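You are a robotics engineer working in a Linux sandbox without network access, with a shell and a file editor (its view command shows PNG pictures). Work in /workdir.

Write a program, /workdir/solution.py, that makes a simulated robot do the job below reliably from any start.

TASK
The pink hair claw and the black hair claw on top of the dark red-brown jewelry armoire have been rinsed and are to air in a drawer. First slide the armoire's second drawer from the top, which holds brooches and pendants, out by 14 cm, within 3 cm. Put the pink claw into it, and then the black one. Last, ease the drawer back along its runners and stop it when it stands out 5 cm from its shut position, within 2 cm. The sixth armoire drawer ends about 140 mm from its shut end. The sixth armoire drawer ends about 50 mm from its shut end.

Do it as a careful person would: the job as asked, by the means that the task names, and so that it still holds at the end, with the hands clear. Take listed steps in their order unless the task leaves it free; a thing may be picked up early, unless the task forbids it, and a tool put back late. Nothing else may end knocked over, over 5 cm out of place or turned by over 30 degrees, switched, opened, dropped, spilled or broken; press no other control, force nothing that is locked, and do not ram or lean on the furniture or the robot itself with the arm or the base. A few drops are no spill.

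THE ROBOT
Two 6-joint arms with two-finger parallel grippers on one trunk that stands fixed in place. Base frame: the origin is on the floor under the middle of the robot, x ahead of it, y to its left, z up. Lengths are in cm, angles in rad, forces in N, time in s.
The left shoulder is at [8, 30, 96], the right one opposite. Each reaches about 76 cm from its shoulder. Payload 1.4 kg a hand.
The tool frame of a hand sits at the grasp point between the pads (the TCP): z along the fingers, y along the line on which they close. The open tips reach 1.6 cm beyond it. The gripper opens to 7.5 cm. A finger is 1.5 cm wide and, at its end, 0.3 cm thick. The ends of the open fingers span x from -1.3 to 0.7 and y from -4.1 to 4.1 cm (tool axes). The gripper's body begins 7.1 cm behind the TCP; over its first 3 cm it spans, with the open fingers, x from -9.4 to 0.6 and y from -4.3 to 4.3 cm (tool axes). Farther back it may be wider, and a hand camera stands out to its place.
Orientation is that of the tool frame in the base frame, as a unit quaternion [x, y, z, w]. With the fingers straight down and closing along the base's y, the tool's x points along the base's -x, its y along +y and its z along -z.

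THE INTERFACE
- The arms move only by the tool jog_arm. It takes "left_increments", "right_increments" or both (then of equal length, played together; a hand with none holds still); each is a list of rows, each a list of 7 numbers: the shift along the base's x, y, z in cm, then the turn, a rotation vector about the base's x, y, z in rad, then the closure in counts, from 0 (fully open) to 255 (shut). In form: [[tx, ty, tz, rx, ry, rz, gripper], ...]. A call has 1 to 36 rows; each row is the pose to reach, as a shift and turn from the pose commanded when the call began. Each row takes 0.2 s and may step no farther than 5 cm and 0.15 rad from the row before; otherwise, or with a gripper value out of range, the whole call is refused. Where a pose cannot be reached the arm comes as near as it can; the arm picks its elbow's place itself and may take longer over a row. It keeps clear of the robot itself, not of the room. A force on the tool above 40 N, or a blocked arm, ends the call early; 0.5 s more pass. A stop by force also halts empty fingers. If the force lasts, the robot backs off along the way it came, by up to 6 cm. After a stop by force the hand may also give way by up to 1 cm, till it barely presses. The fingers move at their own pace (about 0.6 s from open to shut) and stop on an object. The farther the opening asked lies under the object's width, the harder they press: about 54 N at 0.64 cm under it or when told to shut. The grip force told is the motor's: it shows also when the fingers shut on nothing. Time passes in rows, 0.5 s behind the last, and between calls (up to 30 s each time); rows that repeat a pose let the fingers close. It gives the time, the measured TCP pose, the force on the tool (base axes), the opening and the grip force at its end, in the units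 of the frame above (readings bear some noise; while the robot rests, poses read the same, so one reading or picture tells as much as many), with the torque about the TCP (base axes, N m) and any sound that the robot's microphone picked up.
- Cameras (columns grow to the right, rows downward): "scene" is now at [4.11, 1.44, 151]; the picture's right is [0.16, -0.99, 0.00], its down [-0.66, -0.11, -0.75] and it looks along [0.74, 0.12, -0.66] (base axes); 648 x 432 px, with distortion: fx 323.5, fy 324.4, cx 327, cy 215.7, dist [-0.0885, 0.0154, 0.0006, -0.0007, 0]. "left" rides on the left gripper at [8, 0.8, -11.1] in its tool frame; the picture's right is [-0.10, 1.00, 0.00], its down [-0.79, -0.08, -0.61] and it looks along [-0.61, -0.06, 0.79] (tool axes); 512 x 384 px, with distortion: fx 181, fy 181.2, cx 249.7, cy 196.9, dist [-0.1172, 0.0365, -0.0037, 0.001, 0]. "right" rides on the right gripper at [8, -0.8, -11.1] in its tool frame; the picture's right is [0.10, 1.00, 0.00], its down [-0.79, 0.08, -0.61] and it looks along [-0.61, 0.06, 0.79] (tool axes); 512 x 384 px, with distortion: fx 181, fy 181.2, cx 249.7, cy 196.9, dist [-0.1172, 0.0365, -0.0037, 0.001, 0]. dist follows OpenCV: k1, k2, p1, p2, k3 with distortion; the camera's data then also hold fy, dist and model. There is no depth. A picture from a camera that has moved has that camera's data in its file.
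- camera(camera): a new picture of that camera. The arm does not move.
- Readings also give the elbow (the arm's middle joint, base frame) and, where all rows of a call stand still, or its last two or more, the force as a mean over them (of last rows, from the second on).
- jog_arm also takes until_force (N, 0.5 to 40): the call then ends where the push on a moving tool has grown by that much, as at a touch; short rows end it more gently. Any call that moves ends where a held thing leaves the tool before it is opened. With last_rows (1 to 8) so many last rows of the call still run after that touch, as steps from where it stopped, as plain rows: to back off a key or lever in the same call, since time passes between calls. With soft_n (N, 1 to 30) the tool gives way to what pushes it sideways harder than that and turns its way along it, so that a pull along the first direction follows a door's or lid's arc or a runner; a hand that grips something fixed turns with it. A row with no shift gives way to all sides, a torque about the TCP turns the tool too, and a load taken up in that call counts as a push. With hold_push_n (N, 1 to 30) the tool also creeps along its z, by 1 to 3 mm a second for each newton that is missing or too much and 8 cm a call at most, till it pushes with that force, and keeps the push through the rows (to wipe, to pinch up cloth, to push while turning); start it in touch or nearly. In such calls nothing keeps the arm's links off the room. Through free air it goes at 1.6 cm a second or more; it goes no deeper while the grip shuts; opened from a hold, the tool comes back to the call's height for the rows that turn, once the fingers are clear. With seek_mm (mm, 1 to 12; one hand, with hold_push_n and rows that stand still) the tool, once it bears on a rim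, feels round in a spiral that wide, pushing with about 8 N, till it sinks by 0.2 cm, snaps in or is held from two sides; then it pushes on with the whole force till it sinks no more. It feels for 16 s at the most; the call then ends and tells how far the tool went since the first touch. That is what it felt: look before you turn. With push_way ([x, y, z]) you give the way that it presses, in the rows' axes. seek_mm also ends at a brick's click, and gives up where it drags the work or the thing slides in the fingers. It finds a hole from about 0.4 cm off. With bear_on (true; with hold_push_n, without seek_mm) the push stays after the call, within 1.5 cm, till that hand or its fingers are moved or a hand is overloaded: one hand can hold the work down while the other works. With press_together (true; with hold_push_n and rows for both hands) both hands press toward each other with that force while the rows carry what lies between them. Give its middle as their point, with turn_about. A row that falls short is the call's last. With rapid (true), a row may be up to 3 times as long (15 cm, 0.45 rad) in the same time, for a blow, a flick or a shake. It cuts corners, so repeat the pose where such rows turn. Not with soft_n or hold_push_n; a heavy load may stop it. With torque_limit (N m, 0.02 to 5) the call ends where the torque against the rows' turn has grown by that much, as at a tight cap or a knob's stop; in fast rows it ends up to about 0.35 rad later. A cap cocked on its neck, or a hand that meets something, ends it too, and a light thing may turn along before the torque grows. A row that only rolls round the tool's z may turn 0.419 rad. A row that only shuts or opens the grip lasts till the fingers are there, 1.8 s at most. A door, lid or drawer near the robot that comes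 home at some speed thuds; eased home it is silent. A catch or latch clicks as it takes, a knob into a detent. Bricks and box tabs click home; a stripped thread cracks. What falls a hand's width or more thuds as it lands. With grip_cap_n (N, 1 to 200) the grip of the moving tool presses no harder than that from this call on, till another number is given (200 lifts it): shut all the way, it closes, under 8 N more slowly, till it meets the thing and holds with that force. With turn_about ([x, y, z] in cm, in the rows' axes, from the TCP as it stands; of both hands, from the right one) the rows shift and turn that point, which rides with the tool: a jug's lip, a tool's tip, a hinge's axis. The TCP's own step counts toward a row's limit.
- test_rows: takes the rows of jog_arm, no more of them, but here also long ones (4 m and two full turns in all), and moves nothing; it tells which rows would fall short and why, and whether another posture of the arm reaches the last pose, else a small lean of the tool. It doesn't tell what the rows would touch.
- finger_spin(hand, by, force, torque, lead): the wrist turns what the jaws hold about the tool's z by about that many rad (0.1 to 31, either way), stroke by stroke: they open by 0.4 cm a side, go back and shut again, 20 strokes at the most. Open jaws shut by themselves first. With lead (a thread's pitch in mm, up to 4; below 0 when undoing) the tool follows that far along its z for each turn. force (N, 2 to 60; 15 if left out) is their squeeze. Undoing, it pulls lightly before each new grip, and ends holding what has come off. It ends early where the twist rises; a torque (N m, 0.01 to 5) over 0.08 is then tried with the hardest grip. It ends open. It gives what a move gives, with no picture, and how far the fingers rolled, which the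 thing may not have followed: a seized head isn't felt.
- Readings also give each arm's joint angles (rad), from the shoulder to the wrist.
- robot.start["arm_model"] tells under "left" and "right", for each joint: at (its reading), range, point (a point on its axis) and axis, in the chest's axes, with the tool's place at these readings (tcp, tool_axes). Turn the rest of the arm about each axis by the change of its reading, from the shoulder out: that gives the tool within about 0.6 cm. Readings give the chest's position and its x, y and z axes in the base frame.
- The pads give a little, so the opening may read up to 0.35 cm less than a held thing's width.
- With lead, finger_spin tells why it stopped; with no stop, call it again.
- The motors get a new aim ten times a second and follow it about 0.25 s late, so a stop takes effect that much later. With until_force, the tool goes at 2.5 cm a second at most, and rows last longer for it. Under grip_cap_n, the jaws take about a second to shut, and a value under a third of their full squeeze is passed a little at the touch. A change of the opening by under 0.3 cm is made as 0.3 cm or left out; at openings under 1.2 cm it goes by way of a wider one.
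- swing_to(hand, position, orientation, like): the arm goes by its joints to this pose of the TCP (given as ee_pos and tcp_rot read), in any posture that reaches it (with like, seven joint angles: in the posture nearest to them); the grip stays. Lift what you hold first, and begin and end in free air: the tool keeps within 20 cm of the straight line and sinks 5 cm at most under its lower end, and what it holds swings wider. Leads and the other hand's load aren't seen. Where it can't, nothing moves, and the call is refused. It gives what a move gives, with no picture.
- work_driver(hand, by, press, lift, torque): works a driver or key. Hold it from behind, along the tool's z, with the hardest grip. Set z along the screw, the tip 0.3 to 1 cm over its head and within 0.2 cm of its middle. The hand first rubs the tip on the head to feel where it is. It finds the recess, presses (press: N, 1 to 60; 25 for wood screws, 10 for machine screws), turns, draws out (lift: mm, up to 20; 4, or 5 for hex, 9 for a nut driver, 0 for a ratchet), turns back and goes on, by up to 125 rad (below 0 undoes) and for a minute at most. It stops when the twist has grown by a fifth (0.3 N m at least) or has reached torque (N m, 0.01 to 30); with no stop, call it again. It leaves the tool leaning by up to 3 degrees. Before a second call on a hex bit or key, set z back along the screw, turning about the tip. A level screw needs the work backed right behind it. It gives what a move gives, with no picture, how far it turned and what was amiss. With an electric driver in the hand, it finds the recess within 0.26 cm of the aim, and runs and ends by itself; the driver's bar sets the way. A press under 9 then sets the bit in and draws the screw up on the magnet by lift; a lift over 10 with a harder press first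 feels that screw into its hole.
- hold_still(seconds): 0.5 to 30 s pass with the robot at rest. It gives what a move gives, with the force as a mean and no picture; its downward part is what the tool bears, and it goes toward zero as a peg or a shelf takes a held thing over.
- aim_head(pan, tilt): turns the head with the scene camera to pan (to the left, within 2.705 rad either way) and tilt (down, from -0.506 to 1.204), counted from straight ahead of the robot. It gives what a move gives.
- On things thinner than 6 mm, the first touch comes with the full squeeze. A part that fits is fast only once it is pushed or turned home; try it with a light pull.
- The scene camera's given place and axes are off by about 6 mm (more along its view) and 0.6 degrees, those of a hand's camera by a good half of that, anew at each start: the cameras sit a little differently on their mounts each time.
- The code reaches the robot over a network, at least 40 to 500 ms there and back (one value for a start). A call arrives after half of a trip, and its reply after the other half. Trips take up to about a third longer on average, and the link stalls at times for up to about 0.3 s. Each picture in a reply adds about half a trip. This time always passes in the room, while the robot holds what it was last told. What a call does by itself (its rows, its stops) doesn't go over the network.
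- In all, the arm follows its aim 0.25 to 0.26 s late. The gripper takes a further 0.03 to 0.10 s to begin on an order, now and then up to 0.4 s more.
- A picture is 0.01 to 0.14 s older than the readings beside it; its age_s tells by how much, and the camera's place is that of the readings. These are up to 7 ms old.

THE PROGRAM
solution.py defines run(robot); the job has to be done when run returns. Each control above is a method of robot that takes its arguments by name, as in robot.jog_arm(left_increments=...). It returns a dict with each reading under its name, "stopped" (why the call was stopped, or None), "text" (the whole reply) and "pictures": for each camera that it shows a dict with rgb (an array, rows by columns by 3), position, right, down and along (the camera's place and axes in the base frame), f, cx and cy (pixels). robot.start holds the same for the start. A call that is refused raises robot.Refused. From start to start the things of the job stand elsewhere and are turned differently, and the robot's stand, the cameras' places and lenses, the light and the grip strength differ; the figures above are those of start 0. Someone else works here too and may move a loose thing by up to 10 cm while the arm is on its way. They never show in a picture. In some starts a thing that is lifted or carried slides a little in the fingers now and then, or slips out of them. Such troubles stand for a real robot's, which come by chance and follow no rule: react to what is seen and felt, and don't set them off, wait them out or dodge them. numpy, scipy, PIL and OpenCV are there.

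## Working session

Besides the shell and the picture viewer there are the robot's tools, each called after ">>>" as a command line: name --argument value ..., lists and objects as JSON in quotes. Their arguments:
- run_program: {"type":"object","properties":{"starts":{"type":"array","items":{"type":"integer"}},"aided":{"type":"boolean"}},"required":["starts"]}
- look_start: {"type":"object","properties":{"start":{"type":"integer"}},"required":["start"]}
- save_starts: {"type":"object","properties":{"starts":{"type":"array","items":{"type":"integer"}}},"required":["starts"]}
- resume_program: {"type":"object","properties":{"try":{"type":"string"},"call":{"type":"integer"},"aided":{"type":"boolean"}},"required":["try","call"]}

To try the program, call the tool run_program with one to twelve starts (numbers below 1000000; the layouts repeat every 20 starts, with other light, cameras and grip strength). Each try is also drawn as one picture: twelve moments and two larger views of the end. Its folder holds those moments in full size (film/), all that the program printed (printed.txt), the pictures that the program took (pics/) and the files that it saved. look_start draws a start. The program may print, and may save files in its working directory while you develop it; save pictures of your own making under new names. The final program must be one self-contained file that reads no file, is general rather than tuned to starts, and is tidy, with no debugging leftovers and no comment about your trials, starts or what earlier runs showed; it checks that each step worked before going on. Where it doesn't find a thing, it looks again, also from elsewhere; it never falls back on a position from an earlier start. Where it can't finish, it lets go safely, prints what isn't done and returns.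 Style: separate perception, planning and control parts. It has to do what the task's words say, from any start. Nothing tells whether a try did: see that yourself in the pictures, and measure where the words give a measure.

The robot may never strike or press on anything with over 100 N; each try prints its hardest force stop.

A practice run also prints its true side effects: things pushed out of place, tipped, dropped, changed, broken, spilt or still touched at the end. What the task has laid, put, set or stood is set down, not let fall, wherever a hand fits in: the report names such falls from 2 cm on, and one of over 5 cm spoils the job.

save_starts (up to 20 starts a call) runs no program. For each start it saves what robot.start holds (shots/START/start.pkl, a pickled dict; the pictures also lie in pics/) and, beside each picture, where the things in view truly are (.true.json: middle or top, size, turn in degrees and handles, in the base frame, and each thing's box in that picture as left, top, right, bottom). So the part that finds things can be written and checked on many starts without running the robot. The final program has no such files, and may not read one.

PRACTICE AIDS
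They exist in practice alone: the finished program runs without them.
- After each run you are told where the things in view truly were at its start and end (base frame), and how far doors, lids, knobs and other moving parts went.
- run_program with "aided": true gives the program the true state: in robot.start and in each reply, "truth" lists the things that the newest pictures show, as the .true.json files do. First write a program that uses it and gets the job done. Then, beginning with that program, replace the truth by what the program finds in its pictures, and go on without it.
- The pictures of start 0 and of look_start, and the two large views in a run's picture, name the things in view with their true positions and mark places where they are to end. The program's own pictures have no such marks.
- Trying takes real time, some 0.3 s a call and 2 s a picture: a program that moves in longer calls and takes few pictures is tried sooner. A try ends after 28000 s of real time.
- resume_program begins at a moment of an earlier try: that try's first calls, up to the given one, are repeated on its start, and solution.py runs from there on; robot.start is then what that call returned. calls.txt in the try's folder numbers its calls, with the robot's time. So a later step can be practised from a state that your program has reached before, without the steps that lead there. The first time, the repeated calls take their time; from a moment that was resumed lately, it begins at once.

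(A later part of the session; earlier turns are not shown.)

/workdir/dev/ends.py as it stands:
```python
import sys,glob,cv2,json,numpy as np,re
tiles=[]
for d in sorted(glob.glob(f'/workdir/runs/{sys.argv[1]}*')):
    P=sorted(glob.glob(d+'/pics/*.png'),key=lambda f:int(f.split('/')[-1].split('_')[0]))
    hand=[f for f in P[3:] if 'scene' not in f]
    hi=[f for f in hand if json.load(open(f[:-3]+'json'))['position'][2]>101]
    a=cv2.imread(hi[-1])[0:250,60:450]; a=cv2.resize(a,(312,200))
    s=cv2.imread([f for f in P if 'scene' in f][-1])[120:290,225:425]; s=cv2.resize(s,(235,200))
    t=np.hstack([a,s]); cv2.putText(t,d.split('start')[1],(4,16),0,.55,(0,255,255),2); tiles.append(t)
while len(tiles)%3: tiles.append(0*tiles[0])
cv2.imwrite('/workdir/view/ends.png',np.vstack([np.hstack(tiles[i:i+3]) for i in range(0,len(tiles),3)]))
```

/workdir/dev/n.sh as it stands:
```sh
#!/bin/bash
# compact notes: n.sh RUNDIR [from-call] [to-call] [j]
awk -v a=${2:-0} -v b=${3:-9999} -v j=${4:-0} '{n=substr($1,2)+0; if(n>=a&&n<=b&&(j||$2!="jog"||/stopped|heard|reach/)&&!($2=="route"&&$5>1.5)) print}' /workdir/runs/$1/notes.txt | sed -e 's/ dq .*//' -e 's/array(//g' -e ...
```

View /workdir/view/ends.png

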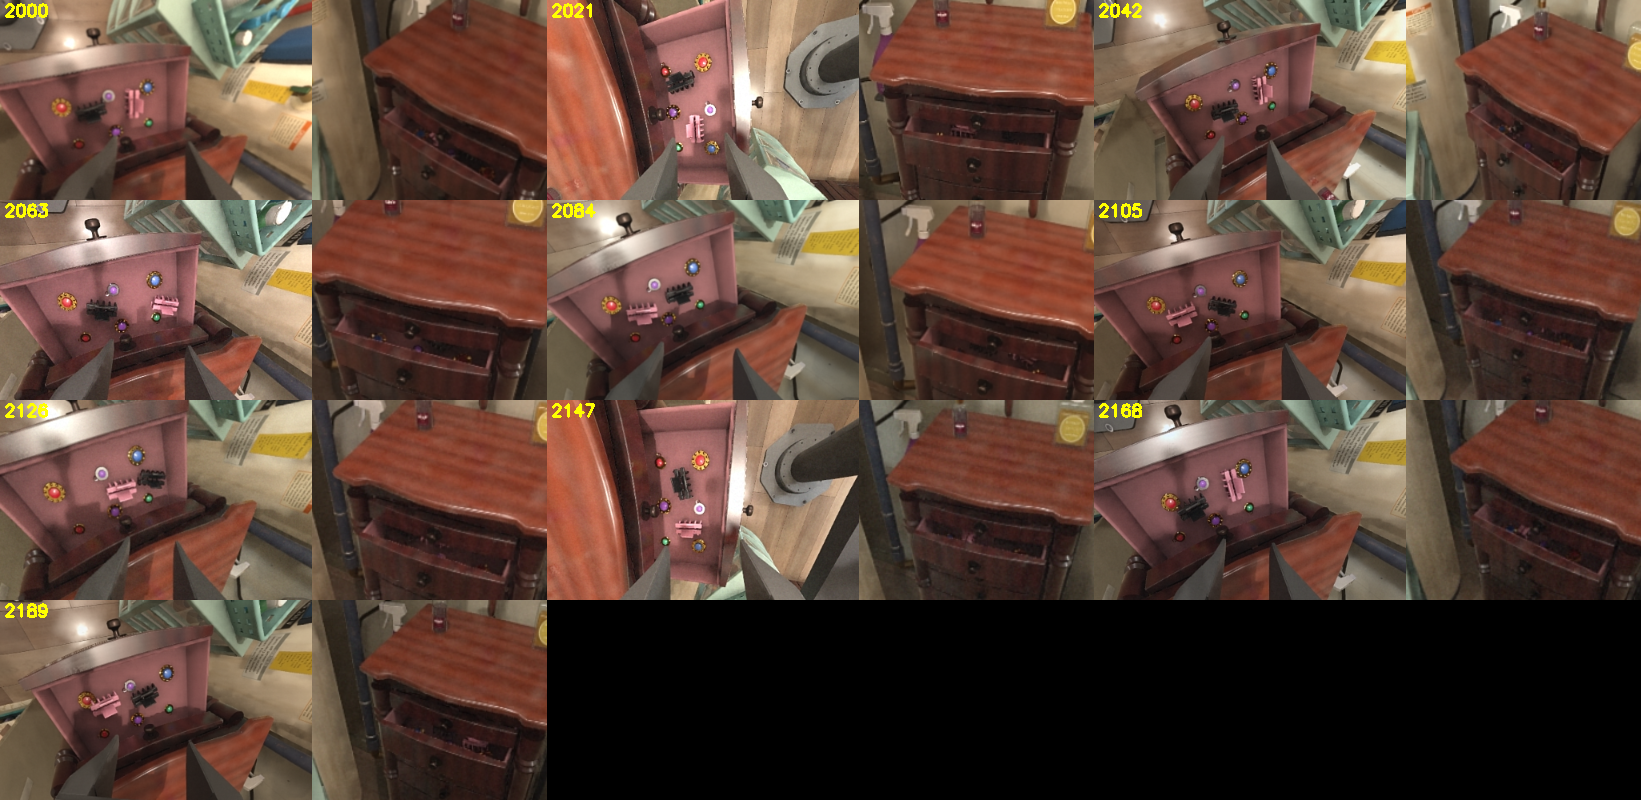

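>>> run_program --starts '[2210,2231,2252,2273,2294,2315,2336,2357,2378,2399]' --aided false

```text
start 2210: the program ran to its end; ended at 221 s after 88 calls; force stops 0; side effects: none; picture: runs/029_start2210/film.png
truly, at the start (base frame, cm): sixth armoire drawer middle [66.4, 28.5, 86.4], slid to 0.0 (shut 0.0, open 20.0); hair claw middle [56.4, 47.2, 105.2], turned 4.0 degrees; hair claw middle [63.7, 13.2, 105.2], turned -17.0 degrees; deodorant stick cap middle [64.2, -32.9, 82.1], turned -98.0 degrees; body mist bottle cap middle [64.0, -40.8, 79.9], turned -90.0 degrees; deodorant stick middle [64.2, -32.9, 74.7], turned -98.0 degrees; body mist bottle middle [64.0, -40.8, 73.0], turned -90.0 degrees; scrunchie middle [68.3, -31.2, 104.1]; antacid bottle middle [65.0, -46.4, 74.4], turned -100.0 degrees; face wash tube middle [29.8, 62.7, 81.7], turned -60.0 degrees; pink hair claw jaw middle [56.6, 45.5, 104.4], turned to -0.0 degrees (shut 0.0, open 45.0); toner bottle cap middle [65.5, -53.5, 84.0], turned -90.0 degrees; glass dish middle [68.0, -23.3, 68.7], turned -90.0 degrees; scrunchie middle [70.0, -42.3, 103.6]; foot soak box middle [73.0, -39.3, 75.9], turned -96.0 degrees; top armoire drawer middle [67.5, 28.6, 93.9], slid to 0.0 (shut 0.0, open 20.0)
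truly, at the end (base frame, cm): sixth armoire drawer middle [61.3, 28.2, 86.4], slid to 5.16 (shut 0.0, open 20.0); hair claw middle [58.9, 33.7, 86.2], turned -6.0 degrees; hair claw middle [61.5, 23.9, 86.2], turned 5.0 degrees; face wash tube middle [29.8, 62.7, 81.7], turned -60.0 degrees
truly, parts that move: sixth armoire drawer slides from 0 (shut) to 200 (open) mm: 0 at the start, 0 to 156 on the way, 51.6 at the end; pink hair claw jaw turns from 0 (shut) to 45 (open) degrees: -0 at the start, -0 to -0 on the way, -0 at the end; top armoire drawer slides from 0 (shut) to 200 (open) mm: 0 at the start, 0 to 0 on the way, 0 at the end; black hair claw jaw turns from 0 (shut) to 45 (open) degrees: -0 at the start, -0 to -0 on the way, -0 at the end; fifth armoire drawer slides from 0 (shut) to 200 (open) mm: 0 at the start, 0 to 0 on the way, 0 at the end; armoire lid turns from 0 (shut) to 88 (open) degrees: -0 at the start, -0 to -0 on the way, -0 at the end; fourth armoire drawer slides from 0 (shut) to 200 (open) mm: 0 at the start, 0 to 0 on the way, 0 at the end; third armoire drawer slides from 0 (shut) to 200 (open) mm: 0 at the start, 0 to 0 on the way, 0 at the end

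start 2231: the program ran to its end; ended at 243 s after 90 calls; force stops 0; side effects: none; picture: runs/029_start2231/film.png
truly, at the start (base frame, cm): sixth armoire drawer middle [60.1, -26.8, 86.4], slid to 0.0 (shut 0.0, open 20.0); hair claw middle [61.0, -12.9, 105.2], turned 5.0 degrees; hair claw middle [50.6, -22.1, 105.2], turned -138.0 degrees; scrunchie middle [45.4, 34.6, 73.6]; round hairbrush middle [58.6, 30.7, 79.2], turned -135.0 degrees; witch hazel bottle cap middle [58.6, 37.3, 82.2], turned -105.0 degrees; face wash tube middle [58.3, 23.3, 81.7], turned -105.0 degrees; witch hazel bottle middle [58.6, 37.3, 77.5], turned -105.0 degrees; black hair claw jaw middle [49.4, -20.8, 104.4], turned to -0.0 degrees (shut 0.0, open 45.0); shower caddy middle [63.1, 29.0, 80.7], turned -93.0 degrees; blue lotion bottle pump middle [67.9, 29.2, 86.8], slid to -0.0 (shut 0.0, open 1.2); green bubble bath bottle flip top middle [67.5, 21.8, 83.0], turned to -0.0 degrees (shut 0.0, open 150.0); micellar water bottle cap middle [68.5, 36.2, 83.6], turned -105.0 degrees; lotion bottle middle [67.9, 28.8, 78.3], turned -93.0 degrees; bubble bath bottle middle [67.6, 21.8, 77.5], turned -93.0 degrees; micellar water bottle middle [68.5, 36.2, 78.3], turned -105.0 degrees
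truly, at the end (base frame, cm): sixth armoire drawer middle [56.1, -23.3, 86.4], slid to 5.34 (shut 0.0, open 20.0); hair claw middle [52.4, -25.6, 86.7], turned 36.0 degrees; hair claw middle [62.1, -14.3, 87.0], turned -131.0 degrees; scrunchie middle [19.1, -70.4, 104.1]; cologne bottle cap middle [61.1, -47.3, 116.6], turned -127.0 degrees; cologne bottle middle [61.1, -47.3, 110.0], turned -127.0 degrees; brooch middle [49.2, -27.7, 84.5], turned 91.0 degrees; armoire lid middle [64.3, -30.7, 102.2], turned to -0.0 degrees (shut 0.0, open 88.0); back scrubber middle [28.3, -82.7, 114.5], turned -125.0 degrees; pink hair claw jaw middle [53.3, -27.0, 85.9], turned to -0.0 degrees (shut 0.0, open 45.0)
truly, parts that move: sixth armoire drawer slides from 0 (shut) to 200 (open) mm: 0 at the start, 0 to 154.1 on the way, 53.4 at the end; black hair claw jaw turns from 0 (shut) to 45 (open) degrees: -0 at the start, -0 to -0 on the way, -0 at the end; blue lotion bottle pump slides from 0 (shut) to 12 (open) mm: -0 at the start, -0 to -0 on the way, -0 at the end; green bubble bath bottle flip top turns from 0 (shut) to 150 (open) degrees: -0 at the start, -0 to -0 on the way, -0 at the end; top armoire drawer slides from 0 (shut) to 200 (open) mm: 0 at the start, 0 to 0 on the way, 0 at the end; fifth armoire drawer slides from 0 (shut) to 200 (open) mm: 0 at the start, 0 to 0 on the way, 0 at the end; pink hair claw jaw turns from 0 (shut) to 45 (open) degrees: -0 at the start, -0 to -0 on the way, -0 at the end; fourth armoire drawer slides from 0 (shut) to 200 (open) mm: 0 at the start, 0 to 0 on the way, 0 at the end

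start 2252: the program ran to its end; ended at 242 s after 88 calls; force stops 0; side effects: none; picture: runs/029_start2252/film.png
truly, at the start (base frame, cm): sixth armoire drawer middle [63.6, -23.3, 86.4], slid to 0.0 (shut 0.0, open 20.0); hair claw middle [58.5, -27.7, 105.2], turned -76.0 degrees; hair claw middle [61.0, -11.5, 105.2], turned 176.0 degrees; scrunchie middle [48.9, 38.1, 73.6]; face wash tube middle [61.9, 26.8, 81.7], turned -105.0 degrees; round hairbrush middle [62.1, 34.2, 79.2], turned -135.0 degrees; witch hazel bottle cap middle [62.1, 40.8, 82.2], turned -105.0 degrees; witch hazel bottle middle [62.1, 40.8, 77.5], turned -105.0 degrees; shower caddy middle [66.7, 32.6, 80.7], turned -93.0 degrees; pink hair claw jaw middle [56.9, -28.1, 104.4], turned to -0.0 degrees (shut 0.0, open 45.0); blue lotion bottle pump middle [71.5, 32.7, 86.8], slid to -0.0 (shut 0.0, open 1.2); green bubble bath bottle flip top middle [71.0, 25.3, 83.0], turned to -0.0 degrees (shut 0.0, open 150.0); lotion bottle middle [71.5, 32.3, 78.3], turned -93.0 degrees; bubble bath bottle middle [71.1, 25.3, 77.5], turned -93.0 degrees; top armoire drawer middle [64.4, -23.9, 93.9], slid to 0.0 (shut 0.0, open 20.0); fifth armoire drawer middle [63.6, -23.2, 77.0], slid to 0.0 (shut 0.0, open 20.0)
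truly, at the end (base frame, cm): sixth armoire drawer middle [59.9, -20.0, 86.4], slid to 4.96 (shut 0.0, open 20.0); hair claw middle [57.3, -23.1, 86.2], turned -116.0 degrees; hair claw middle [59.8, -15.6, 86.2], turned 174.0 degrees; scrunchie middle [22.7, -66.8, 104.1]; scrunchie middle [16.1, -75.9, 103.6]; back scrubber middle [31.8, -79.2, 114.5], turned -125.0 degrees; cologne bottle cap middle [64.6, -43.8, 116.6], turned -127.0 degrees; cologne bottle middle [64.6, -43.8, 110.0], turned -127.0 degrees; deodorant stick cap middle [18.6, -65.1, 82.1], turned -143.0 degrees
truly, parts that move: sixth armoire drawer slides from 0 (shut) to 200 (open) mm: 0 at the start, 0 to 155.4 on the way, 49.6 at the end; pink hair claw jaw turns from 0 (shut) to 45 (open) degrees: -0 at the start, -0 to -0 on the way, -0 at the end; blue lotion bottle pump slides from 0 (shut) to 12 (open) mm: -0 at the start, -0 to -0 on the way, -0 at the end; green bubble bath bottle flip top turns from 0 (shut) to 150 (open) degrees: -0 at the start, -0 to -0 on the way, -0 at the end; top armoire drawer slides from 0 (shut) to 200 (open) mm: 0 at the start, 0 to 0 on the way, 0 at the end; fifth armoire drawer slides from 0 (shut) to 200 (open) mm: 0 at the start, 0 to 0 on the way, 0 at the end; black hair claw jaw turns from 0 (shut) to 45 (open) degrees: -0 at the start, -0 to -0 on the way, -0 at the end; fourth armoire drawer slides from 0 (shut) to 200 (open) mm: 0 at the start, 0 to 0 on the way, 0 at the end

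start 2273: the program ran to its end; ended at 215 s after 86 calls; force stops 0; side effects: none; picture: runs/029_start2273/film.png
truly, at the start (base frame, cm): sixth armoire drawer middle [60.1, -26.8, 86.4], slid to 0.0 (shut 0.0, open 20.0); hair claw middle [47.7, -29.6, 105.2], turned 79.0 degrees; hair claw middle [61.9, -22.0, 105.2], turned 30.0 degrees; scrunchie middle [45.4, 34.6, 73.6]; round hairbrush middle [58.6, 30.7, 79.2], turned -135.0 degrees; witch hazel bottle cap middle [58.6, 37.3, 82.2], turned -105.0 degrees; face wash tube middle [58.3, 23.3, 81.7], turned -105.0 degrees; witch hazel bottle middle [58.6, 37.3, 77.5], turned -105.0 degrees; pink hair claw jaw middle [49.4, -29.9, 104.4], turned to -0.0 degrees (shut 0.0, open 45.0); shower caddy middle [63.1, 29.0, 80.7], turned -93.0 degrees; blue lotion bottle pump middle [67.9, 29.2, 86.8], slid to -0.0 (shut 0.0, open 1.2); green bubble bath bottle flip top middle [67.5, 21.8, 83.0], turned to -0.0 degrees (shut 0.0, open 150.0); micellar water bottle cap middle [68.5, 36.2, 83.6], turned -105.0 degrees; lotion bottle middle [67.9, 28.8, 78.3], turned -93.0 degrees; bubble bath bottle middle [67.6, 21.8, 77.5], turned -93.0 degrees; micellar water bottle middle [68.5, 36.2, 78.3], turned -105.0 degrees
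truly, at the end (base frame, cm): sixth armoire drawer middle [56.1, -23.3, 86.4], slid to 5.28 (shut 0.0, open 20.0); hair claw middle [58.1, -20.3, 86.2], turned 45.0 degrees; hair claw middle [52.2, -25.9, 86.2], turned -41.0 degrees; scrunchie middle [19.1, -70.4, 104.1]; cologne bottle cap middle [61.1, -47.3, 116.6], turned -127.0 degrees; cologne bottle middle [61.1, -47.3, 110.0], turned -127.0 degrees; brooch middle [48.0, -28.2, 84.5], turned 91.0 degrees; black hair claw jaw middle [51.1, -27.2, 85.4], turned to -0.0 degrees (shut 0.0, open 45.0); armoire lid middle [64.3, -30.7, 102.2], turned to -0.0 degrees (shut 0.0, open 88.0); back scrubber middle [28.3, -82.7, 114.5], turned -125.0 degrees
truly, parts that move: sixth armoire drawer slides from 0 (shut) to 200 (open) mm: 0 at the start, 0 to 153.2 on the way, 52.8 at the end; pink hair claw jaw turns from 0 (shut) to 45 (open) degrees: -0 at the start, -0 to 0.1 on the way, -0 at the end; blue lotion bottle pump slides from 0 (shut) to 12 (open) mm: -0 at the start, -0 to -0 on the way, -0 at the end; green bubble bath bottle flip top turns from 0 (shut) to 150 (open) degrees: -0 at the start, -0 to -0 on the way, -0 at the end; top armoire drawer slides from 0 (shut) to 200 (open) mm: 0 at the start, 0 to 0 on the way, 0 at the end; fifth armoire drawer slides from 0 (shut) to 200 (open) mm: 0 at the start, 0 to 0 on the way, 0 at the end; black hair claw jaw turns from 0 (shut) to 45 (open) degrees: -0 at the start, -0 to -0 on the way, -0 at the end; fourth armoire drawer slides from 0 (shut) to 200 (open) mm: 0 at the start, 0 to 0 on the way, 0 at the end

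start 2294: the program ran to its end; ended at 232 s after 92 calls; force stops 0; side effects: none; picture: runs/029_start2294/film.png
truly, at the start (base frame, cm): sixth armoire drawer middle [60.1, -19.7, 86.4], slid to 0.0 (shut 0.0, open 20.0); hair claw middle [66.3, -5.4, 105.2], turned 167.0 degrees; hair claw middle [62.1, -21.0, 105.2], turned 58.0 degrees; scrunchie middle [45.4, 41.7, 73.6]; face wash tube middle [58.3, 30.3, 81.7], turned -105.0 degrees; round hairbrush middle [58.6, 37.7, 79.2], turned -135.0 degrees; shower caddy middle [63.1, 36.1, 80.7], turned -93.0 degrees; green bubble bath bottle flip top middle [67.5, 28.9, 83.0], turned to -0.0 degrees (shut 0.0, open 150.0); blue lotion bottle pump middle [67.9, 36.3, 86.8], slid to -0.0 (shut 0.0, open 1.2); glass dish middle [24.5, -57.5, 68.7], turned -135.0 degrees; bubble bath bottle middle [67.6, 28.8, 77.5], turned -93.0 degrees; lotion bottle middle [67.9, 35.8, 78.3], turned -93.0 degrees; deodorant stick middle [15.1, -61.6, 74.7], turned -143.0 degrees; micellar water bottle cap middle [68.5, 43.3, 83.6], turned -105.0 degrees; micellar water bottle middle [68.5, 43.3, 78.3], turned -105.0 degrees; armoire side door middle [53.1, -40.3, 62.3], turned to 0.0 degrees (shut 0.0, open 95.0)
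truly, at the end (base frame, cm): sixth armoire drawer middle [56.3, -16.4, 86.4], slid to 5.0 (shut 0.0, open 20.0); hair claw middle [51.8, -19.0, 86.6], turned -137.0 degrees; scrunchie middle [19.1, -63.3, 104.1]; cologne bottle cap middle [61.1, -40.3, 116.6], turned -127.0 degrees; back scrubber middle [28.3, -75.7, 114.5], turned -125.0 degrees; cologne bottle middle [61.1, -40.3, 110.0], turned -127.0 degrees; toothpaste tube middle [22.6, -79.9, 110.2], turned -135.0 degrees; deodorant stick cap middle [15.1, -61.6, 82.1], turned -143.0 degrees; hot line valve middle [64.0, -54.4, 126.4], turned to 90.0 degrees (shut 0.0, open 90.0); brooch middle [48.2, -21.4, 84.5], turned 91.0 degrees
truly, parts that move: sixth armoire drawer slides from 0 (shut) to 200 (open) mm: 0 at the start, 0 to 153.7 on the way, 50 at the end; green bubble bath bottle flip top turns from 0 (shut) to 150 (open) degrees: -0 at the start, -0 to -0 on the way, -0 at the end; blue lotion bottle pump slides from 0 (shut) to 12 (open) mm: -0 at the start, -0 to -0 on the way, -0 at the end; armoire side door turns from 0 (shut) to 95 (open) degrees: 0 at the start, 0 to 0 on the way, 0 at the end; top armoire drawer slides from 0 (shut) to 200 (open) mm: 0 at the start, 0 to 0 on the way, 0 at the end; fifth armoire drawer slides from 0 (shut) to 200 (open) mm: 0 at the start, 0 to 0 on the way, 0 at the end; armoire lid turns from 0 (shut) to 88 (open) degrees: -0 at the start, -0 to -0 on the way, -0 at the end; black hair claw jaw turns from 0 (shut) to 45 (open) degrees: -0 at the start, -0 to -0 on the way, -0 at the end

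start 2315: the program ran to its end; ended at 240 s after 89 calls; force stops 0; side effects: none; picture: runs/029_start2315/film.png
truly, at the start (base frame, cm): sixth armoire drawer middle [67.2, -33.9, 86.4], slid to 0.0 (shut 0.0, open 20.0); hair claw middle [63.5, -30.3, 105.2], turned 139.0 degrees; hair claw middle [62.1, -41.2, 105.2], turned -3.0 degrees; scrunchie middle [52.4, 27.5, 73.6]; witch hazel bottle cap middle [65.6, 30.2, 82.2], turned -105.0 degrees; round hairbrush middle [65.7, 23.6, 79.2], turned -135.0 degrees; witch hazel bottle middle [65.6, 30.2, 77.5], turned -105.0 degrees; face wash tube middle [65.4, 16.2, 81.7], turned -105.0 degrees; shower caddy middle [70.2, 21.9, 80.7], turned -93.0 degrees; micellar water bottle cap middle [75.6, 29.2, 83.6], turned -105.0 degrees; blue lotion bottle pump middle [75.0, 22.1, 86.8], slid to -0.0 (shut 0.0, open 1.2); micellar water bottle middle [75.6, 29.2, 78.3], turned -105.0 degrees; black hair claw jaw middle [62.0, -42.9, 104.4], turned to -0.0 degrees (shut 0.0, open 45.0); pink hair claw jaw middle [64.6, -29.1, 104.4], turned to -0.0 degrees (shut 0.0, open 45.0); lotion bottle middle [75.0, 21.7, 78.3], turned -93.0 degrees; top armoire drawer middle [68.0, -34.5, 93.9], slid to 0.0 (shut 0.0, open 20.0)
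truly, at the end (base frame, cm): sixth armoire drawer middle [63.3, -30.5, 86.4], slid to 5.1 (shut 0.0, open 20.0); hair claw middle [59.2, -35.1, 86.2], turned 137.0 degrees; hair claw middle [69.4, -23.8, 86.2], turned 31.0 degrees; scrunchie middle [26.2, -77.4, 104.1]
truly, parts that move: sixth armoire drawer slides from 0 (shut) to 200 (open) mm: 0 at the start, 0 to 154 on the way, 51 at the end; blue lotion bottle pump slides from 0 (shut) to 12 (open) mm: -0 at the start, -0 to -0 on the way, -0 at the end; black hair claw jaw turns from 0 (shut) to 45 (open) degrees: -0 at the start, -0 to -0 on the way, -0 at the end; pink hair claw jaw turns from 0 (shut) to 45 (open) degrees: -0 at the start, -0 to -0 on the way, -0 at the end; top armoire drawer slides from 0 (shut) to 200 (open) mm: 0 at the start, 0 to 0 on the way, 0 at the end; fifth armoire drawer slides from 0 (shut) to 200 (open) mm: 0 at the start, 0 to 0 on the way, 0 at the end; fourth armoire drawer slides from 0 (shut) to 200 (open) mm: 0 at the start, 0 to 0 on the way, 0 at the end; armoire lid turns from 0 (shut) to 88 (open) degrees: -0 at the start, -0 to -0 on the way, -0 at the end

start 2336: the program ran to its end; ended at 275 s after 104 calls; force stops 0; side effects: none; picture: runs/029_start2336/film.png
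truly, at the start (base frame, cm): sixth armoire drawer middle [66.4, 18.5, 86.4], slid to 0.0 (shut 0.0, open 20.0); hair claw middle [63.2, 36.3, 105.2], turned -22.0 degrees; hair claw middle [57.3, 18.2, 105.2], turned 59.0 degrees; face wash tube middle [29.8, 52.7, 81.7], turned -60.0 degrees; deodorant stick cap middle [64.2, -42.9, 82.1], turned -98.0 degrees; green bubble bath bottle flip top middle [37.3, 58.1, 83.0], turned to -0.0 degrees (shut 0.0, open 150.0); round hairbrush middle [24.8, 58.1, 79.2], turned -90.0 degrees; deodorant stick middle [64.2, -42.9, 74.7], turned -98.0 degrees; bubble bath bottle middle [37.4, 58.2, 77.5], turned -48.0 degrees; scrunchie middle [12.6, 51.5, 73.6]; shower caddy middle [29.1, 60.2, 80.7], turned -48.0 degrees; body mist bottle cap middle [64.0, -50.8, 79.9], turned -90.0 degrees; black hair claw jaw middle [58.7, 17.4, 104.4], turned to -0.0 degrees (shut 0.0, open 45.0); glass dish middle [68.0, -33.3, 68.7], turned -90.0 degrees; body mist bottle middle [64.0, -50.8, 73.0], turned -90.0 degrees; pink hair claw jaw middle [62.6, 34.7, 104.4], turned to -0.0 degrees (shut 0.0, open 45.0)
truly, at the end (base frame, cm): sixth armoire drawer middle [61.3, 18.2, 86.4], slid to 5.19 (shut 0.0, open 20.0); hair claw middle [60.9, 23.6, 86.2], turned 8.0 degrees; hair claw middle [60.9, 14.0, 86.2], turned 5.0 degrees; relief valve lever middle [48.2, 64.2, 98.5], turned to -0.0 degrees (shut 0.0, open 50.0); blue lotion bottle pump middle [32.4, 63.7, 86.8], slid to -0.0 (shut 0.0, open 1.2); face wash tube middle [29.8, 52.7, 81.7], turned -60.0 degrees; round hairbrush middle [24.8, 58.1, 79.2], turned -90.0 degrees; green bubble bath bottle flip top middle [37.3, 58.1, 83.0], turned to -0.0 degrees (shut 0.0,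 open 150.0); witch hazel bottle cap middle [20.0, 62.8, 82.2], turned -60.0 degrees
truly, parts that move: sixth armoire drawer slides from 0 (shut) to 200 (open) mm: 0 at the start, 0 to 156.7 on the way, 51.9 at the end; green bubble bath bottle flip top turns from 0 (shut) to 150 (open) degrees: -0 at the start, -0 to -0 on the way, -0 at the end; black hair claw jaw turns from 0 (shut) to 45 (open) degrees: -0 at the start, -0 to -0 on the way, -0 at the end; pink hair claw jaw turns from 0 (shut) to 45 (open) degrees: -0 at the start, -0 to -0 on the way, -0 at the end; relief valve lever turns from 0 (shut) to 50 (open) degrees: -0 at the start, -0 to -0 on the way, -0 at the end; blue lotion bottle pump slides from 0 (shut) to 12 (open) mm: -0 at the start, -0 to -0 on the way, -0 at the end; top armoire drawer slides from 0 (shut) to 200 (open) mm: 0 at the start, 0 to 0 on the way, 0 at the end; fifth armoire drawer slides from 0 (shut) to 200 (open) mm: 0 at the start, 0 to 0 on the way, 0 at the end

start 2357: the program ran to its end; ended at 230 s after 94 calls; force stops 0; side effects: none; picture: runs/029_start2357/film.png
truly, at the start (base frame, cm): sixth armoire drawer middle [70.7, -23.3, 86.4], slid to 0.0 (shut 0.0, open 20.0); hair claw middle [72.4, -10.7, 105.2], turned -74.0 degrees; hair claw middle [61.5, -33.5, 105.2], turned -110.0 degrees; scrunchie middle [56.0, 38.1, 73.6]; face wash tube middle [68.9, 26.8, 81.7], turned -105.0 degrees; round hairbrush middle [69.2, 34.2, 79.2], turned -135.0 degrees; witch hazel bottle cap middle [69.2, 40.8, 82.2], turned -105.0 degrees; witch hazel bottle middle [69.2, 40.8, 77.5], turned -105.0 degrees; black hair claw jaw middle [59.9, -32.9, 104.4], turned to -0.0 degrees (shut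 0.0, open 45.0); shower caddy middle [73.7, 32.6, 80.7], turned -93.0 degrees; glass dish middle [35.1, -61.0, 68.7], turned -135.0 degrees; deodorant stick middle [25.7, -65.1, 74.7], turned -143.0 degrees; blue lotion bottle pump middle [78.6, 32.7, 86.8], slid to -0.0 (shut 0.0, open 1.2); green bubble bath bottle flip top middle [78.1, 25.3, 83.0], turned to -0.0 degrees (shut 0.0, open 150.0); scrunchie middle [29.7, -66.8, 104.1]; lotion bottle middle [78.5, 32.3, 78.3], turned -93.0 degrees
truly, at the end (base frame, cm): sixth armoire drawer middle [66.8, -19.9, 86.4], slid to 5.14 (shut 0.0, open 20.0); hair claw middle [70.2, -17.4, 86.2], turned -123.0 degrees; hair claw middle [64.3, -23.7, 86.2], turned -121.0 degrees; scrunchie middle [29.7, -66.8, 104.1]; scrunchie middle [23.1, -75.9, 103.6]; back scrubber middle [38.9, -79.2, 114.5], turned -125.0 degrees; deodorant stick cap middle [25.7, -65.1, 82.1], turned -143.0 degrees
truly, parts that move: sixth armoire drawer slides from 0 (shut) to 200 (open) mm: 0 at the start, 0 to 153.8 on the way, 51.4 at the end; black hair claw jaw turns from 0 (shut) to 45 (open) degrees: -0 at the start, -0 to -0 on the way, -0 at the end; blue lotion bottle pump slides from 0 (shut) to 12 (open) mm: -0 at the start, -0 to -0 on the way, -0 at the end; green bubble bath bottle flip top turns from 0 (shut) to 150 (open) degrees: -0 at the start, -0 to -0 on the way, -0 at the end; top armoire drawer slides from 0 (shut) to 200 (open) mm: 0 at the start, 0 to 0 on the way, 0 at the end; fifth armoire drawer slides from 0 (shut) to 200 (open) mm: 0 at the start, 0 to 0 on the way, 0 at the end; armoire side door turns from 0 (shut) to 95 (open) degrees: 0 at the start, 0 to 0 on the way, 0 at the end; pink hair claw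 jaw turns from 0 (shut) to 45 (open) degrees: -0 at the start, -0 to -0 on the way, -0 at the end

start 2378: the program ran to its end; ended at 226 s after 89 calls; force stops 0; side effects: none; picture: runs/029_start2378/film.png
truly, at the start (base frame, cm): sixth armoire drawer middle [66.4, 28.5, 86.4], slid to 0.0 (shut 0.0, open 20.0); hair claw middle [61.8, 37.9, 105.2], turned -81.0 degrees; hair claw middle [67.1, 18.8, 105.2], turned 4.0 degrees; deodorant stick cap middle [64.2, -32.9, 82.1], turned -98.0 degrees; body mist bottle cap middle [64.0, -40.8, 79.9], turned -90.0 degrees; deodorant stick middle [64.2, -32.9, 74.7], turned -98.0 degrees; antacid bottle cap middle [65.0, -46.4, 82.1], turned -100.0 degrees; body mist bottle middle [64.0, -40.8, 73.0], turned -90.0 degrees; scrunchie middle [68.3, -31.2, 104.1]; face wash tube middle [29.8, 62.7, 81.7], turned -60.0 degrees; antacid bottle middle [65.0, -46.4, 74.4], turned -100.0 degrees; pink hair claw jaw middle [60.2, 37.7, 104.4], turned to -0.0 degrees (shut 0.0, open 45.0); toner bottle cap middle [65.5, -53.5, 84.0], turned -90.0 degrees; glass dish middle [68.0, -23.3, 68.7], turned -90.0 degrees; scrunchie middle [70.0, -42.3, 103.6]; hair tie middle [66.5, -50.0, 102.5], turned -90.0 degrees
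truly, at the end (base frame, cm): sixth armoire drawer middle [61.2, 28.2, 86.4], slid to 5.27 (shut 0.0, open 20.0); hair claw middle [59.1, 33.9, 86.2], turned 6.0 degrees; face wash tube middle [29.8, 62.7, 81.7], turned -60.0 degrees
truly, parts that move: sixth armoire drawer slides from 0 (shut) to 200 (open) mm: 0 at the start, 0 to 157.3 on the way, 52.7 at the end; pink hair claw jaw turns from 0 (shut) to 45 (open) degrees: -0 at the start, -0 to -0 on the way, -0 at the end; top armoire drawer slides from 0 (shut) to 200 (open) mm: 0 at the start, 0 to 0 on the way, 0 at the end; fifth armoire drawer slides from 0 (shut) to 200 (open) mm: 0 at the start, 0 to 0 on the way, 0 at the end; black hair claw jaw turns from 0 (shut) to 45 (open) degrees: -0 at the start, -0 to -0 on the way, -0 at the end; armoire lid turns from 0 (shut) to 88 (open) degrees: -0 at the start, -0 to -0 on the way, -0 at the end; fourth armoire drawer slides from 0 (shut) to 200 (open) mm: 0 at the start, 0 to 0 on the way, 0 at the end; third armoire drawer slides from 0 (shut) to 200 (open) mm: 0 at the start, 0 to 0 on the way, 0 at the end

start 2399: the program ran to its end; ended at 281 s after 89 calls; force stops 0; side effects: none; picture: runs/029_start2399/film.png
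truly, at the start (base frame, cm): sixth armoire drawer middle [67.2, -5.6, 86.4], slid to 0.0 (shut 0.0, open 20.0); hair claw middle [57.7, 0.2, 105.2], turned -136.0 degrees; hair claw middle [51.1, -18.8, 105.2], turned 156.0 degrees; black hair claw jaw middle [51.8, -17.3, 104.4], turned to -0.0 degrees (shut 0.0, open 45.0); witch hazel bottle middle [41.0, -50.9, 76.2], turned -128.0 degrees; glass dish middle [31.6, -43.3, 68.7], turned -135.0 degrees; scrunchie middle [26.2, -49.2, 104.1]; deodorant stick middle [22.1, -47.5, 74.7], turned -143.0 degrees; face wash tube middle [65.4, 44.5, 81.7], turned -105.0 degrees; scrunchie middle [52.4, 55.8, 73.6]; body mist bottle cap middle [16.4, -52.9, 79.9], turned -135.0 degrees; armoire side door middle [60.2, -26.2, 62.3], turned to 0.0 degrees (shut 0.0, open 95.0); foot soak box middle [23.8, -58.2, 75.9], turned -141.0 degrees; round hairbrush middle [65.7, 51.9, 79.2], turned -135.0 degrees; cologne bottle middle [68.2, -26.1, 110.0], turned -127.0 degrees; pink hair claw jaw middle [56.5, 1.5, 104.4], turned to -0.0 degrees (shut 0.0, open 45.0)
truly, at the end (base frame, cm): sixth armoire drawer middle [63.4, -2.3, 86.4], slid to 5.05 (shut 0.0, open 20.0); hair claw middle [58.4, -6.6, 86.2], turned 139.0 degrees; hair claw middle [66.6, 4.9, 87.0], turned 136.0 degrees; scrunchie middle [26.2, -49.2, 104.1]; scrunchie middle [19.6, -58.2, 103.6]; back scrubber middle [35.4, -61.5, 114.5], turned -125.0 degrees; toothpaste tube middle [29.7, -65.8, 110.2], turned -135.0 degrees; polish remover bottle cap middle [25.1, -70.4, 117.5], turned -135.0 degrees; woven basket middle [29.0, -69.3, 111.6], turned -135.0 degrees; polish remover bottle middle [25.1, -70.4, 110.5], turned -135.0 degrees; body mist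 bottle cap middle [31.3, -71.6, 117.1], turned -135.0 degrees; body mist bottle middle [31.3, -71.6, 109.8], turned -135.0 degrees; mousse can cap middle [20.5, -75.0, 118.0], turned -135.0 degrees; mousse can middle [20.5, -75.0, 110.8], turned -135.0 degrees; deodorant stick cap middle [22.1, -47.5, 82.1], turned -143.0 degrees; micellar water bottle middle [26.3, -76.5, 110.0], turned -135.0 degrees
truly, parts that move: sixth armoire drawer slides from 0 (shut) to 200 (open) mm: 0 at the start, 0 to 153 on the way, 50.5 at the end; black hair claw jaw turns from 0 (shut) to 45 (open) degrees: -0 at the start, -0 to -0 on the way, -0 at the end; armoire side door turns from 0 (shut) to 95 (open) degrees: 0 at the start, 0 to 0 on the way, 0 at the end; pink hair claw jaw turns from 0 (shut) to 45 (open) degrees: -0 at the start, -0 to -0 on the way, -0 at the end; top armoire drawer slides from 0 (shut) to 200 (open) mm: 0 at the start, 0 to 0 on the way, 0 at the end; fifth armoire drawer slides from 0 (shut) to 200 (open) mm: 0 at the start, 0 to 0 on the way, 0 at the end; fourth armoire drawer slides from 0 (shut) to 200 (open) mm: 0 at the start, 0 to 0 on the way, 0 at the end; armoire lid turns from 0 (shut) to 88 (open) degrees: -0 at the start, -0 to -0 on the way, -0 at the end
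```

```bash
cd /workdir; python3 dev/ends.py 029; cat runs/029_*/printed.txt | wc -c; for d in runs/028_start2189 runs/029_start2336; do echo $d; ls $d/pics | grep png | tr '\n' ' '; echo; done
```

```text
0
runs/028_start2189
000_left.png 000_right.png 000_scene.png 006_scene.png 011_left.png 013_left.png 020_left.png 028_scene.png 031_right.png 033_scene.png 038_right.png 041_scene.png 045_right.png 048_right.png 054_right.png 064_scene.png 068_right.png 071_right.png 075_right.png 086_right.png 089_right.png 099_right.png 101_scene.png 105_right.png 107_right.png 112_right.png 119_right.png 122_right.png 128_right.png 133_left.png 135_left.png 141_left.png 146_scene.png 
runs/029_start2336
000_left.png 000_right.png 000_scene.png 006_scene.png 010_left.png 013_left.png 020_left.png 028_scene.png 031_left.png 034_scene.png 038_left.png 041_left.png 043_left.png 055_scene.png 059_left.png 062_left.png 065_left.png 072_left.png 076_left.png 084_left.png 086_scene.png 090_left.png 092_left.png 095_left.png 101_left.png 106_left.png 115_left.png 119_left.png 121_left.png 128_left.png 133_scene.png 
```

View /workdir/view/ends.png

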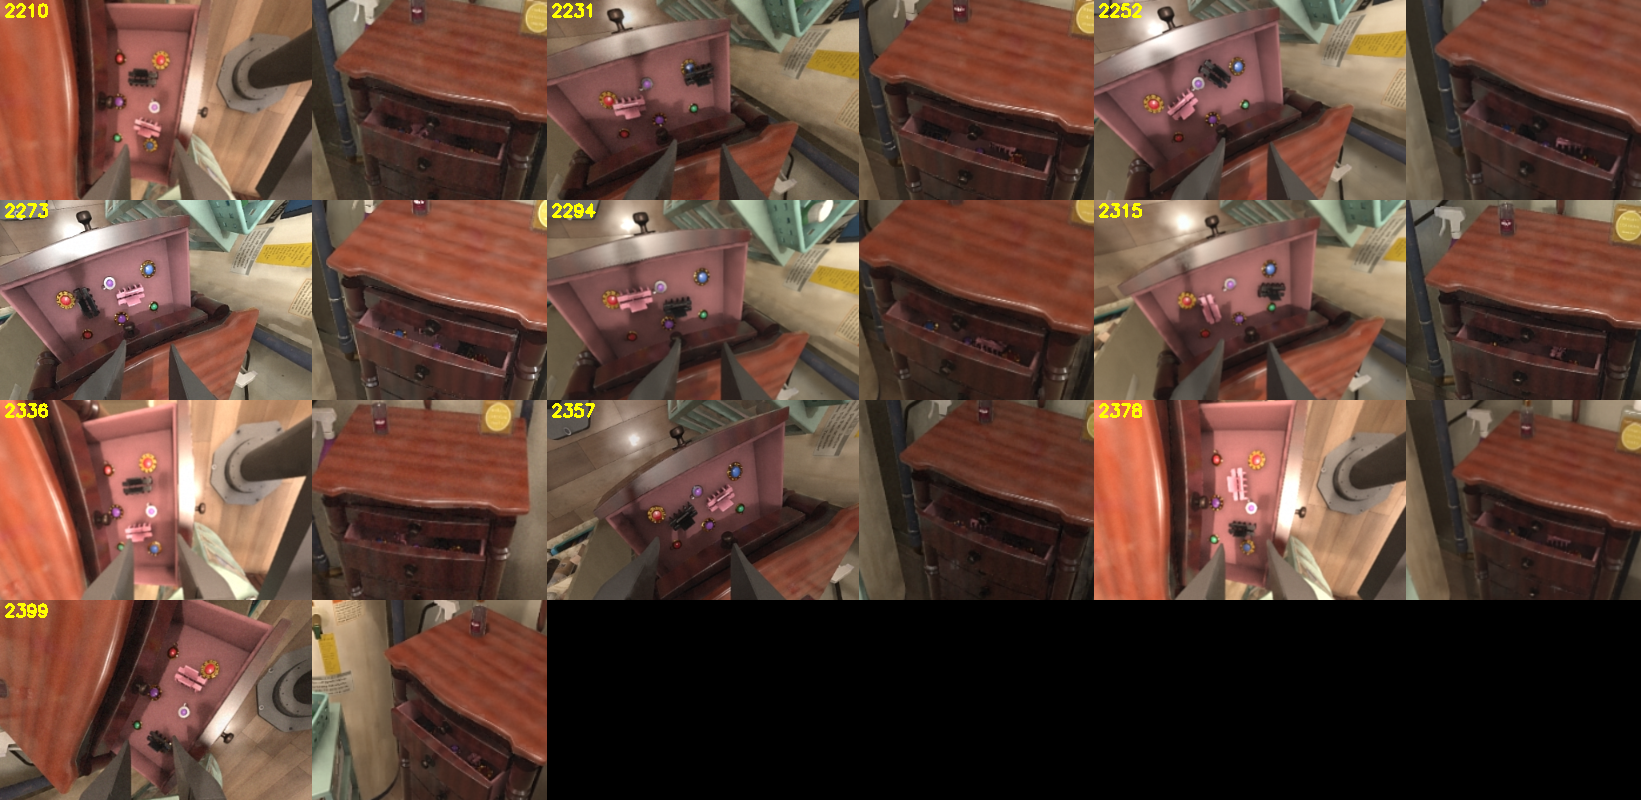

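```bash
cd /workdir; python3 - <<'E'
import cv2,numpy as np
def t(f,crop=None):
    a=cv2.imread(f)
    if 'scene' in f: a=a[110:260,225:425]
    a=cv2.resize(a,(320,240)); cv2.putText(a,f.split('start')[1].replace('/pics/',' ')[:-4],(4,16),0,.5,(0,255,255),2); return a
r1=[t(f'runs/029_start2336/pics/{n}.png') for n in ('034_scene','043_left','055_scene','059_left','065_left')]
r2=[t(f'runs/028_start2189/pics/{n}.png') for n in ('041_scene','054_right','064_scene','075_right','101_scene')]
cv2.imwrite('view/retry.png',np.vstack([np.hstack(r1),np.hstack(r2)]))
E
sed -n 30,46p runs/029_start2336/calls.txt | tr '\n' ';'; echo; sed -n 30,52p runs/028_start2189/calls.txt | tr '\n' ';'; ls runs/029_start2336 runs/029_start2336/film
```

```text
30 84.5 s jog_arm;31 84.7 s camera;32 87.9 s jog_arm;33 89.6 s jog_arm;34 90.9 s jog_arm;35 92.2 s jog_arm;36 93.5 s jog_arm;37 94.6 s jog_arm;38 97.1 s jog_arm;39 101.3 s jog_arm;40 101.5 s camera;41 107.5 s jog_arm;42 111.9 s jog_arm;43 112.1 s camera;44 116.7 s jog_arm;45 116.9 s camera;46 120.3 s jog_arm;
30 92.3 s jog_arm;31 96.9 s jog_arm;32 97.0 s camera;33 99.1 s jog_arm;34 99.2 s camera;35 101.0 s jog_arm;36 103.4 s jog_arm;37 104.6 s jog_arm;38 105.8 s jog_arm;39 105.9 s camera;40 108.1 s jog_arm;41 110.4 s jog_arm;42 111.8 s jog_arm;43 113.4 s jog_arm;44 114.4 s jog_arm;45 116.6 s jog_arm;46 122.4 s jog_arm;47 122.5 s camera;48 132.4 s jog_arm;49 138.0 s jog_arm;50 138.1 s camera;51 140.8 s jog_arm;52 140.9 s camera;runs/029_start2336:
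calls.txt
film
film.png
pics
printed.txt
solution.py

runs/029_start2336/film:
00_0s.png
01_13s.png
02_40s.png
03_52s.png
04_65s.png
05_88s.png
06_107s.png
07_135s.png
08_166s.png
09_195s.png
10_248s.png
11_275s.png
```

View /workdir/view/retry.png

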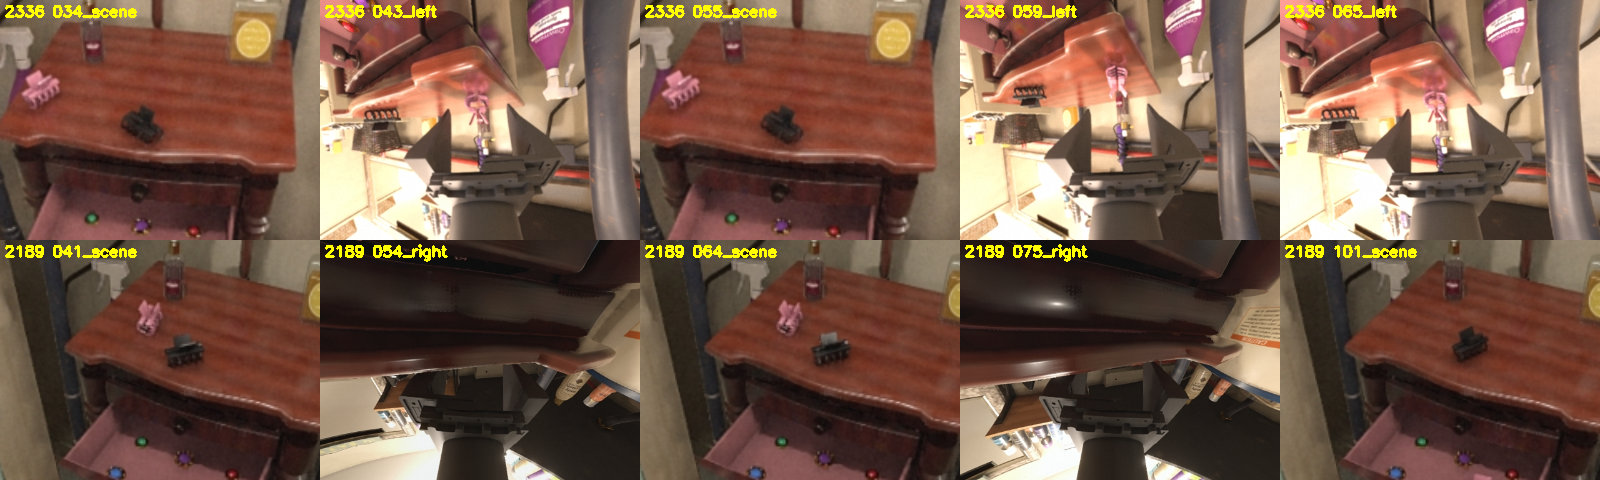

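```bash
cd /workdir; cp solution.py view/solution_20of20.py; cat dev/lib.py | head -30; cat dev/devtools.py | head -80; cd dev; for r in 019_start31 020_start33 021_start342 024_start1459 027_start1609 027_start1702 026_start1657; do echo $r; ./n.sh $r | grep -E "\] put"; done
```

```text
import glob,sys
sys.path.insert(0,'/workdir/dev')
_src=''.join(open(f).read() for f in sorted(glob.glob('/workdir/src/[0-9]*.py')))+open('/workdir/dev/devtools.py').read()
exec(compile(_src,'/workdir/dev/_all.py','exec')); open('/workdir/dev/_all.py','w').write(_src)
from common import load,truth,frame,runlog,gamma,grid
import pickle,time
def true_frame(i):
    o,R=frame(truth(i%20)); return Pose(R,o)
def overlay(view,fitter,fit,s=2,g=.7):
    im=cv2.resize(gamma(view.rgb[:,:,::-1],g),None,fx=s,fy=s,interpolation=cv2.INTER_CUBIC)
    px,n,_=fitter._lay_out(fit)
    for p in px: cv2.circle(im,tuple(int(x) for x in ((p+.5)*s-.5)*8),8,(0,255,0),-1,cv2.LINE_AA,3)
    return im
def tile(ims,cols,name='a'):
    ims=list(ims)
    while len(ims)%cols: ims.append(ims[0]*0)
    cv2.imwrite(f'/workdir/view/{name}.png',np.vstack([np.hstack(ims[j:j+cols]) for j in range(0,len(ims),cols)]))


import pickle, time, traceback
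np.set_printoptions(suppress=True, linewidth=220, precision=2, legacy='1.25')
KEPT = []; CALLS = []; LINES = []
def note(*a):
    LINES.append(f"[{len(CALLS)}] " + " ".join(f"{x:.2f}" if isinstance(x, (float, np.floating)) else str(x) for x in a))
def keep(kind, view, fit, **more):
    pose = fit.pose if fit else view.pose
    if 'claw' in more: more['claw'] = vars(more['claw'])
    KEPT.append(dict(kind=kind, call=len(CALLS) - 1, pose=(pose.R, pose.p), hidden=np.packbits(view.hidden), fit=fit and dict(opening=fit.opening, cover=fit.cover, support=fit.support, count=fit.count), **more))
def describe(s):
    z = s.pose.R[:, 2]
    return f"{s.arm.side[0]} c{s.cost:.1f} r{s.room:.1f} s{s.slack:.2f} p{np.degrees(np.arccos(-z[2])):.0f} az{np.degrees(np.arctan2(z[1], z[0])):.0f} y{np.degrees(np.arcsin(s.pose.R[2, 1])):.0f} at{s.pose.p.round(1)}"
def trace(hand, rows, options):
    r = hand.readings; s = hand.side
    odd = [l[:200] for l in r['text'].split('\n') if any(k in l.lower() for k in ('sound', 'reach', 'short', 'heard')) ]
    note("  jog", s[0], len(rows), np.array(rows[-1][:3]), "->", hand.pose.p, "F", np.array(r[s + '_force']).round(0), "gap", hand.gap, r[s + '_finger_force'], r['stopped'] or '', *odd)
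class Recorder:
    def __init__(self, robot):
        self.robot = robot; self.start = robot.start; self.Refused = robot.Refused; self.t0 = time.time()
    def __getattr__(self, name):
        def call(**kw):
            r = getattr(self.robot, name)(**kw); CALLS.append((name, kw, r)); return r
        return call
    def save(self):
        pickle.dump(dict(start=self.start, calls=CALLS, kept=KEPT), open('log.pkl', 'wb'))
        open('notes.txt', 'w').write("\n".join(LINES) + "\n")
        print('calls', len(CALLS), 'wall', round(time.time() - self.t0))

DROPS = []
def inject(hand):
    if DROPS and DROPS.pop(0):
        hand.go_by(np.array([0.0, 0, -1.0]), 1.5); hand.open_to(7.5); hand.shut(20); note("INJECTED DROP")

RESUME = None
_run = run
def run(robot):
    if not RESUME: return _run(robot)
    import base64, zlib
    first = pickle.loads(zlib.decompress(base64.b64decode(RESUME['start'])))
    robot = Recorder(robot); now = robot.start; robot.start = first
    job = Job(robot)
    try:
        job.locator.discover(job.scene_view(first['pictures']['scene'])); job.world.robot_base = job.locator.base()
        r = robot.hold_still(seconds=0.5)
        for h in job.hands.values(): h.readings = r
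        job.world.opening = RESUME['opening']; job.stowed = RESUME.get('stowed', [])
        for s, g in RESUME.get('gaps', {}).items(): job.hands[s].open_to(g)
        for name, step in job.steps()[RESUME['step']:]: step()
    finally:
        robot.save()
019_start31
[35] put r c6.2 r1.4 s0.94 p42 az-99 y-9 at[ 3.5 -9.2 86.7]
[63] put r c5.1 r0.9 s0.83 p40 az-102 y-17 at[ 2.8 4.9 86.6]
020_start33
[36] put r c0.2 r1.5 s0.68 p30 az-89 y-6 at[ 4.8 5.3 88.9]
[62] put r c6.6 r1.4 s0.80 p36 az-99 y-7 at[ 3.7 -8.9 86.9]
021_start342
[36] put l c8.2 r1.2 s0.98 p47 az-175 y2 at[ 2.9 6.6 87.6]
[64] put l c1.4 r1.3 s0.68 p49 az177 y-12 at[ 2.4 -4.6 89. ]
024_start1459
[36] put l c3.7 r0.9 s1.06 p43 az177 y-11 at[ 3.1 4. 86.9]
[60] put r c11.5 r0.6 s0.09 p50 az-143 y28 at[ 4.6 -5. 87.5]
027_start1609
[44] put r c9.1 r1.1 s0.76 p58 az-105 y-12 at[ 2.5 5.9 87.9]
[68] put r c4.3 r0.8 s0.43 p45 az-176 y14 at[ 2.7 -4.6 87.1]
027_start1702
[37] put l c8.7 r0.9 s0.66 p55 az-118 y-17 at[ 1.8 -9.4 87.1]
[65] put l c5.6 r1.3 s0.93 p48 az-154 y22 at[ 3.5 4.3 87.3]
026_start1657
[37] put r c8.8 r0.9 s0.27 p47 az-169 y10 at[ 2.8 -3.1 87.4]
[62] put r c7.4 r1.0 s0.89 p44 az-161 y21 at[ 3.3 4.8 87.2]
```

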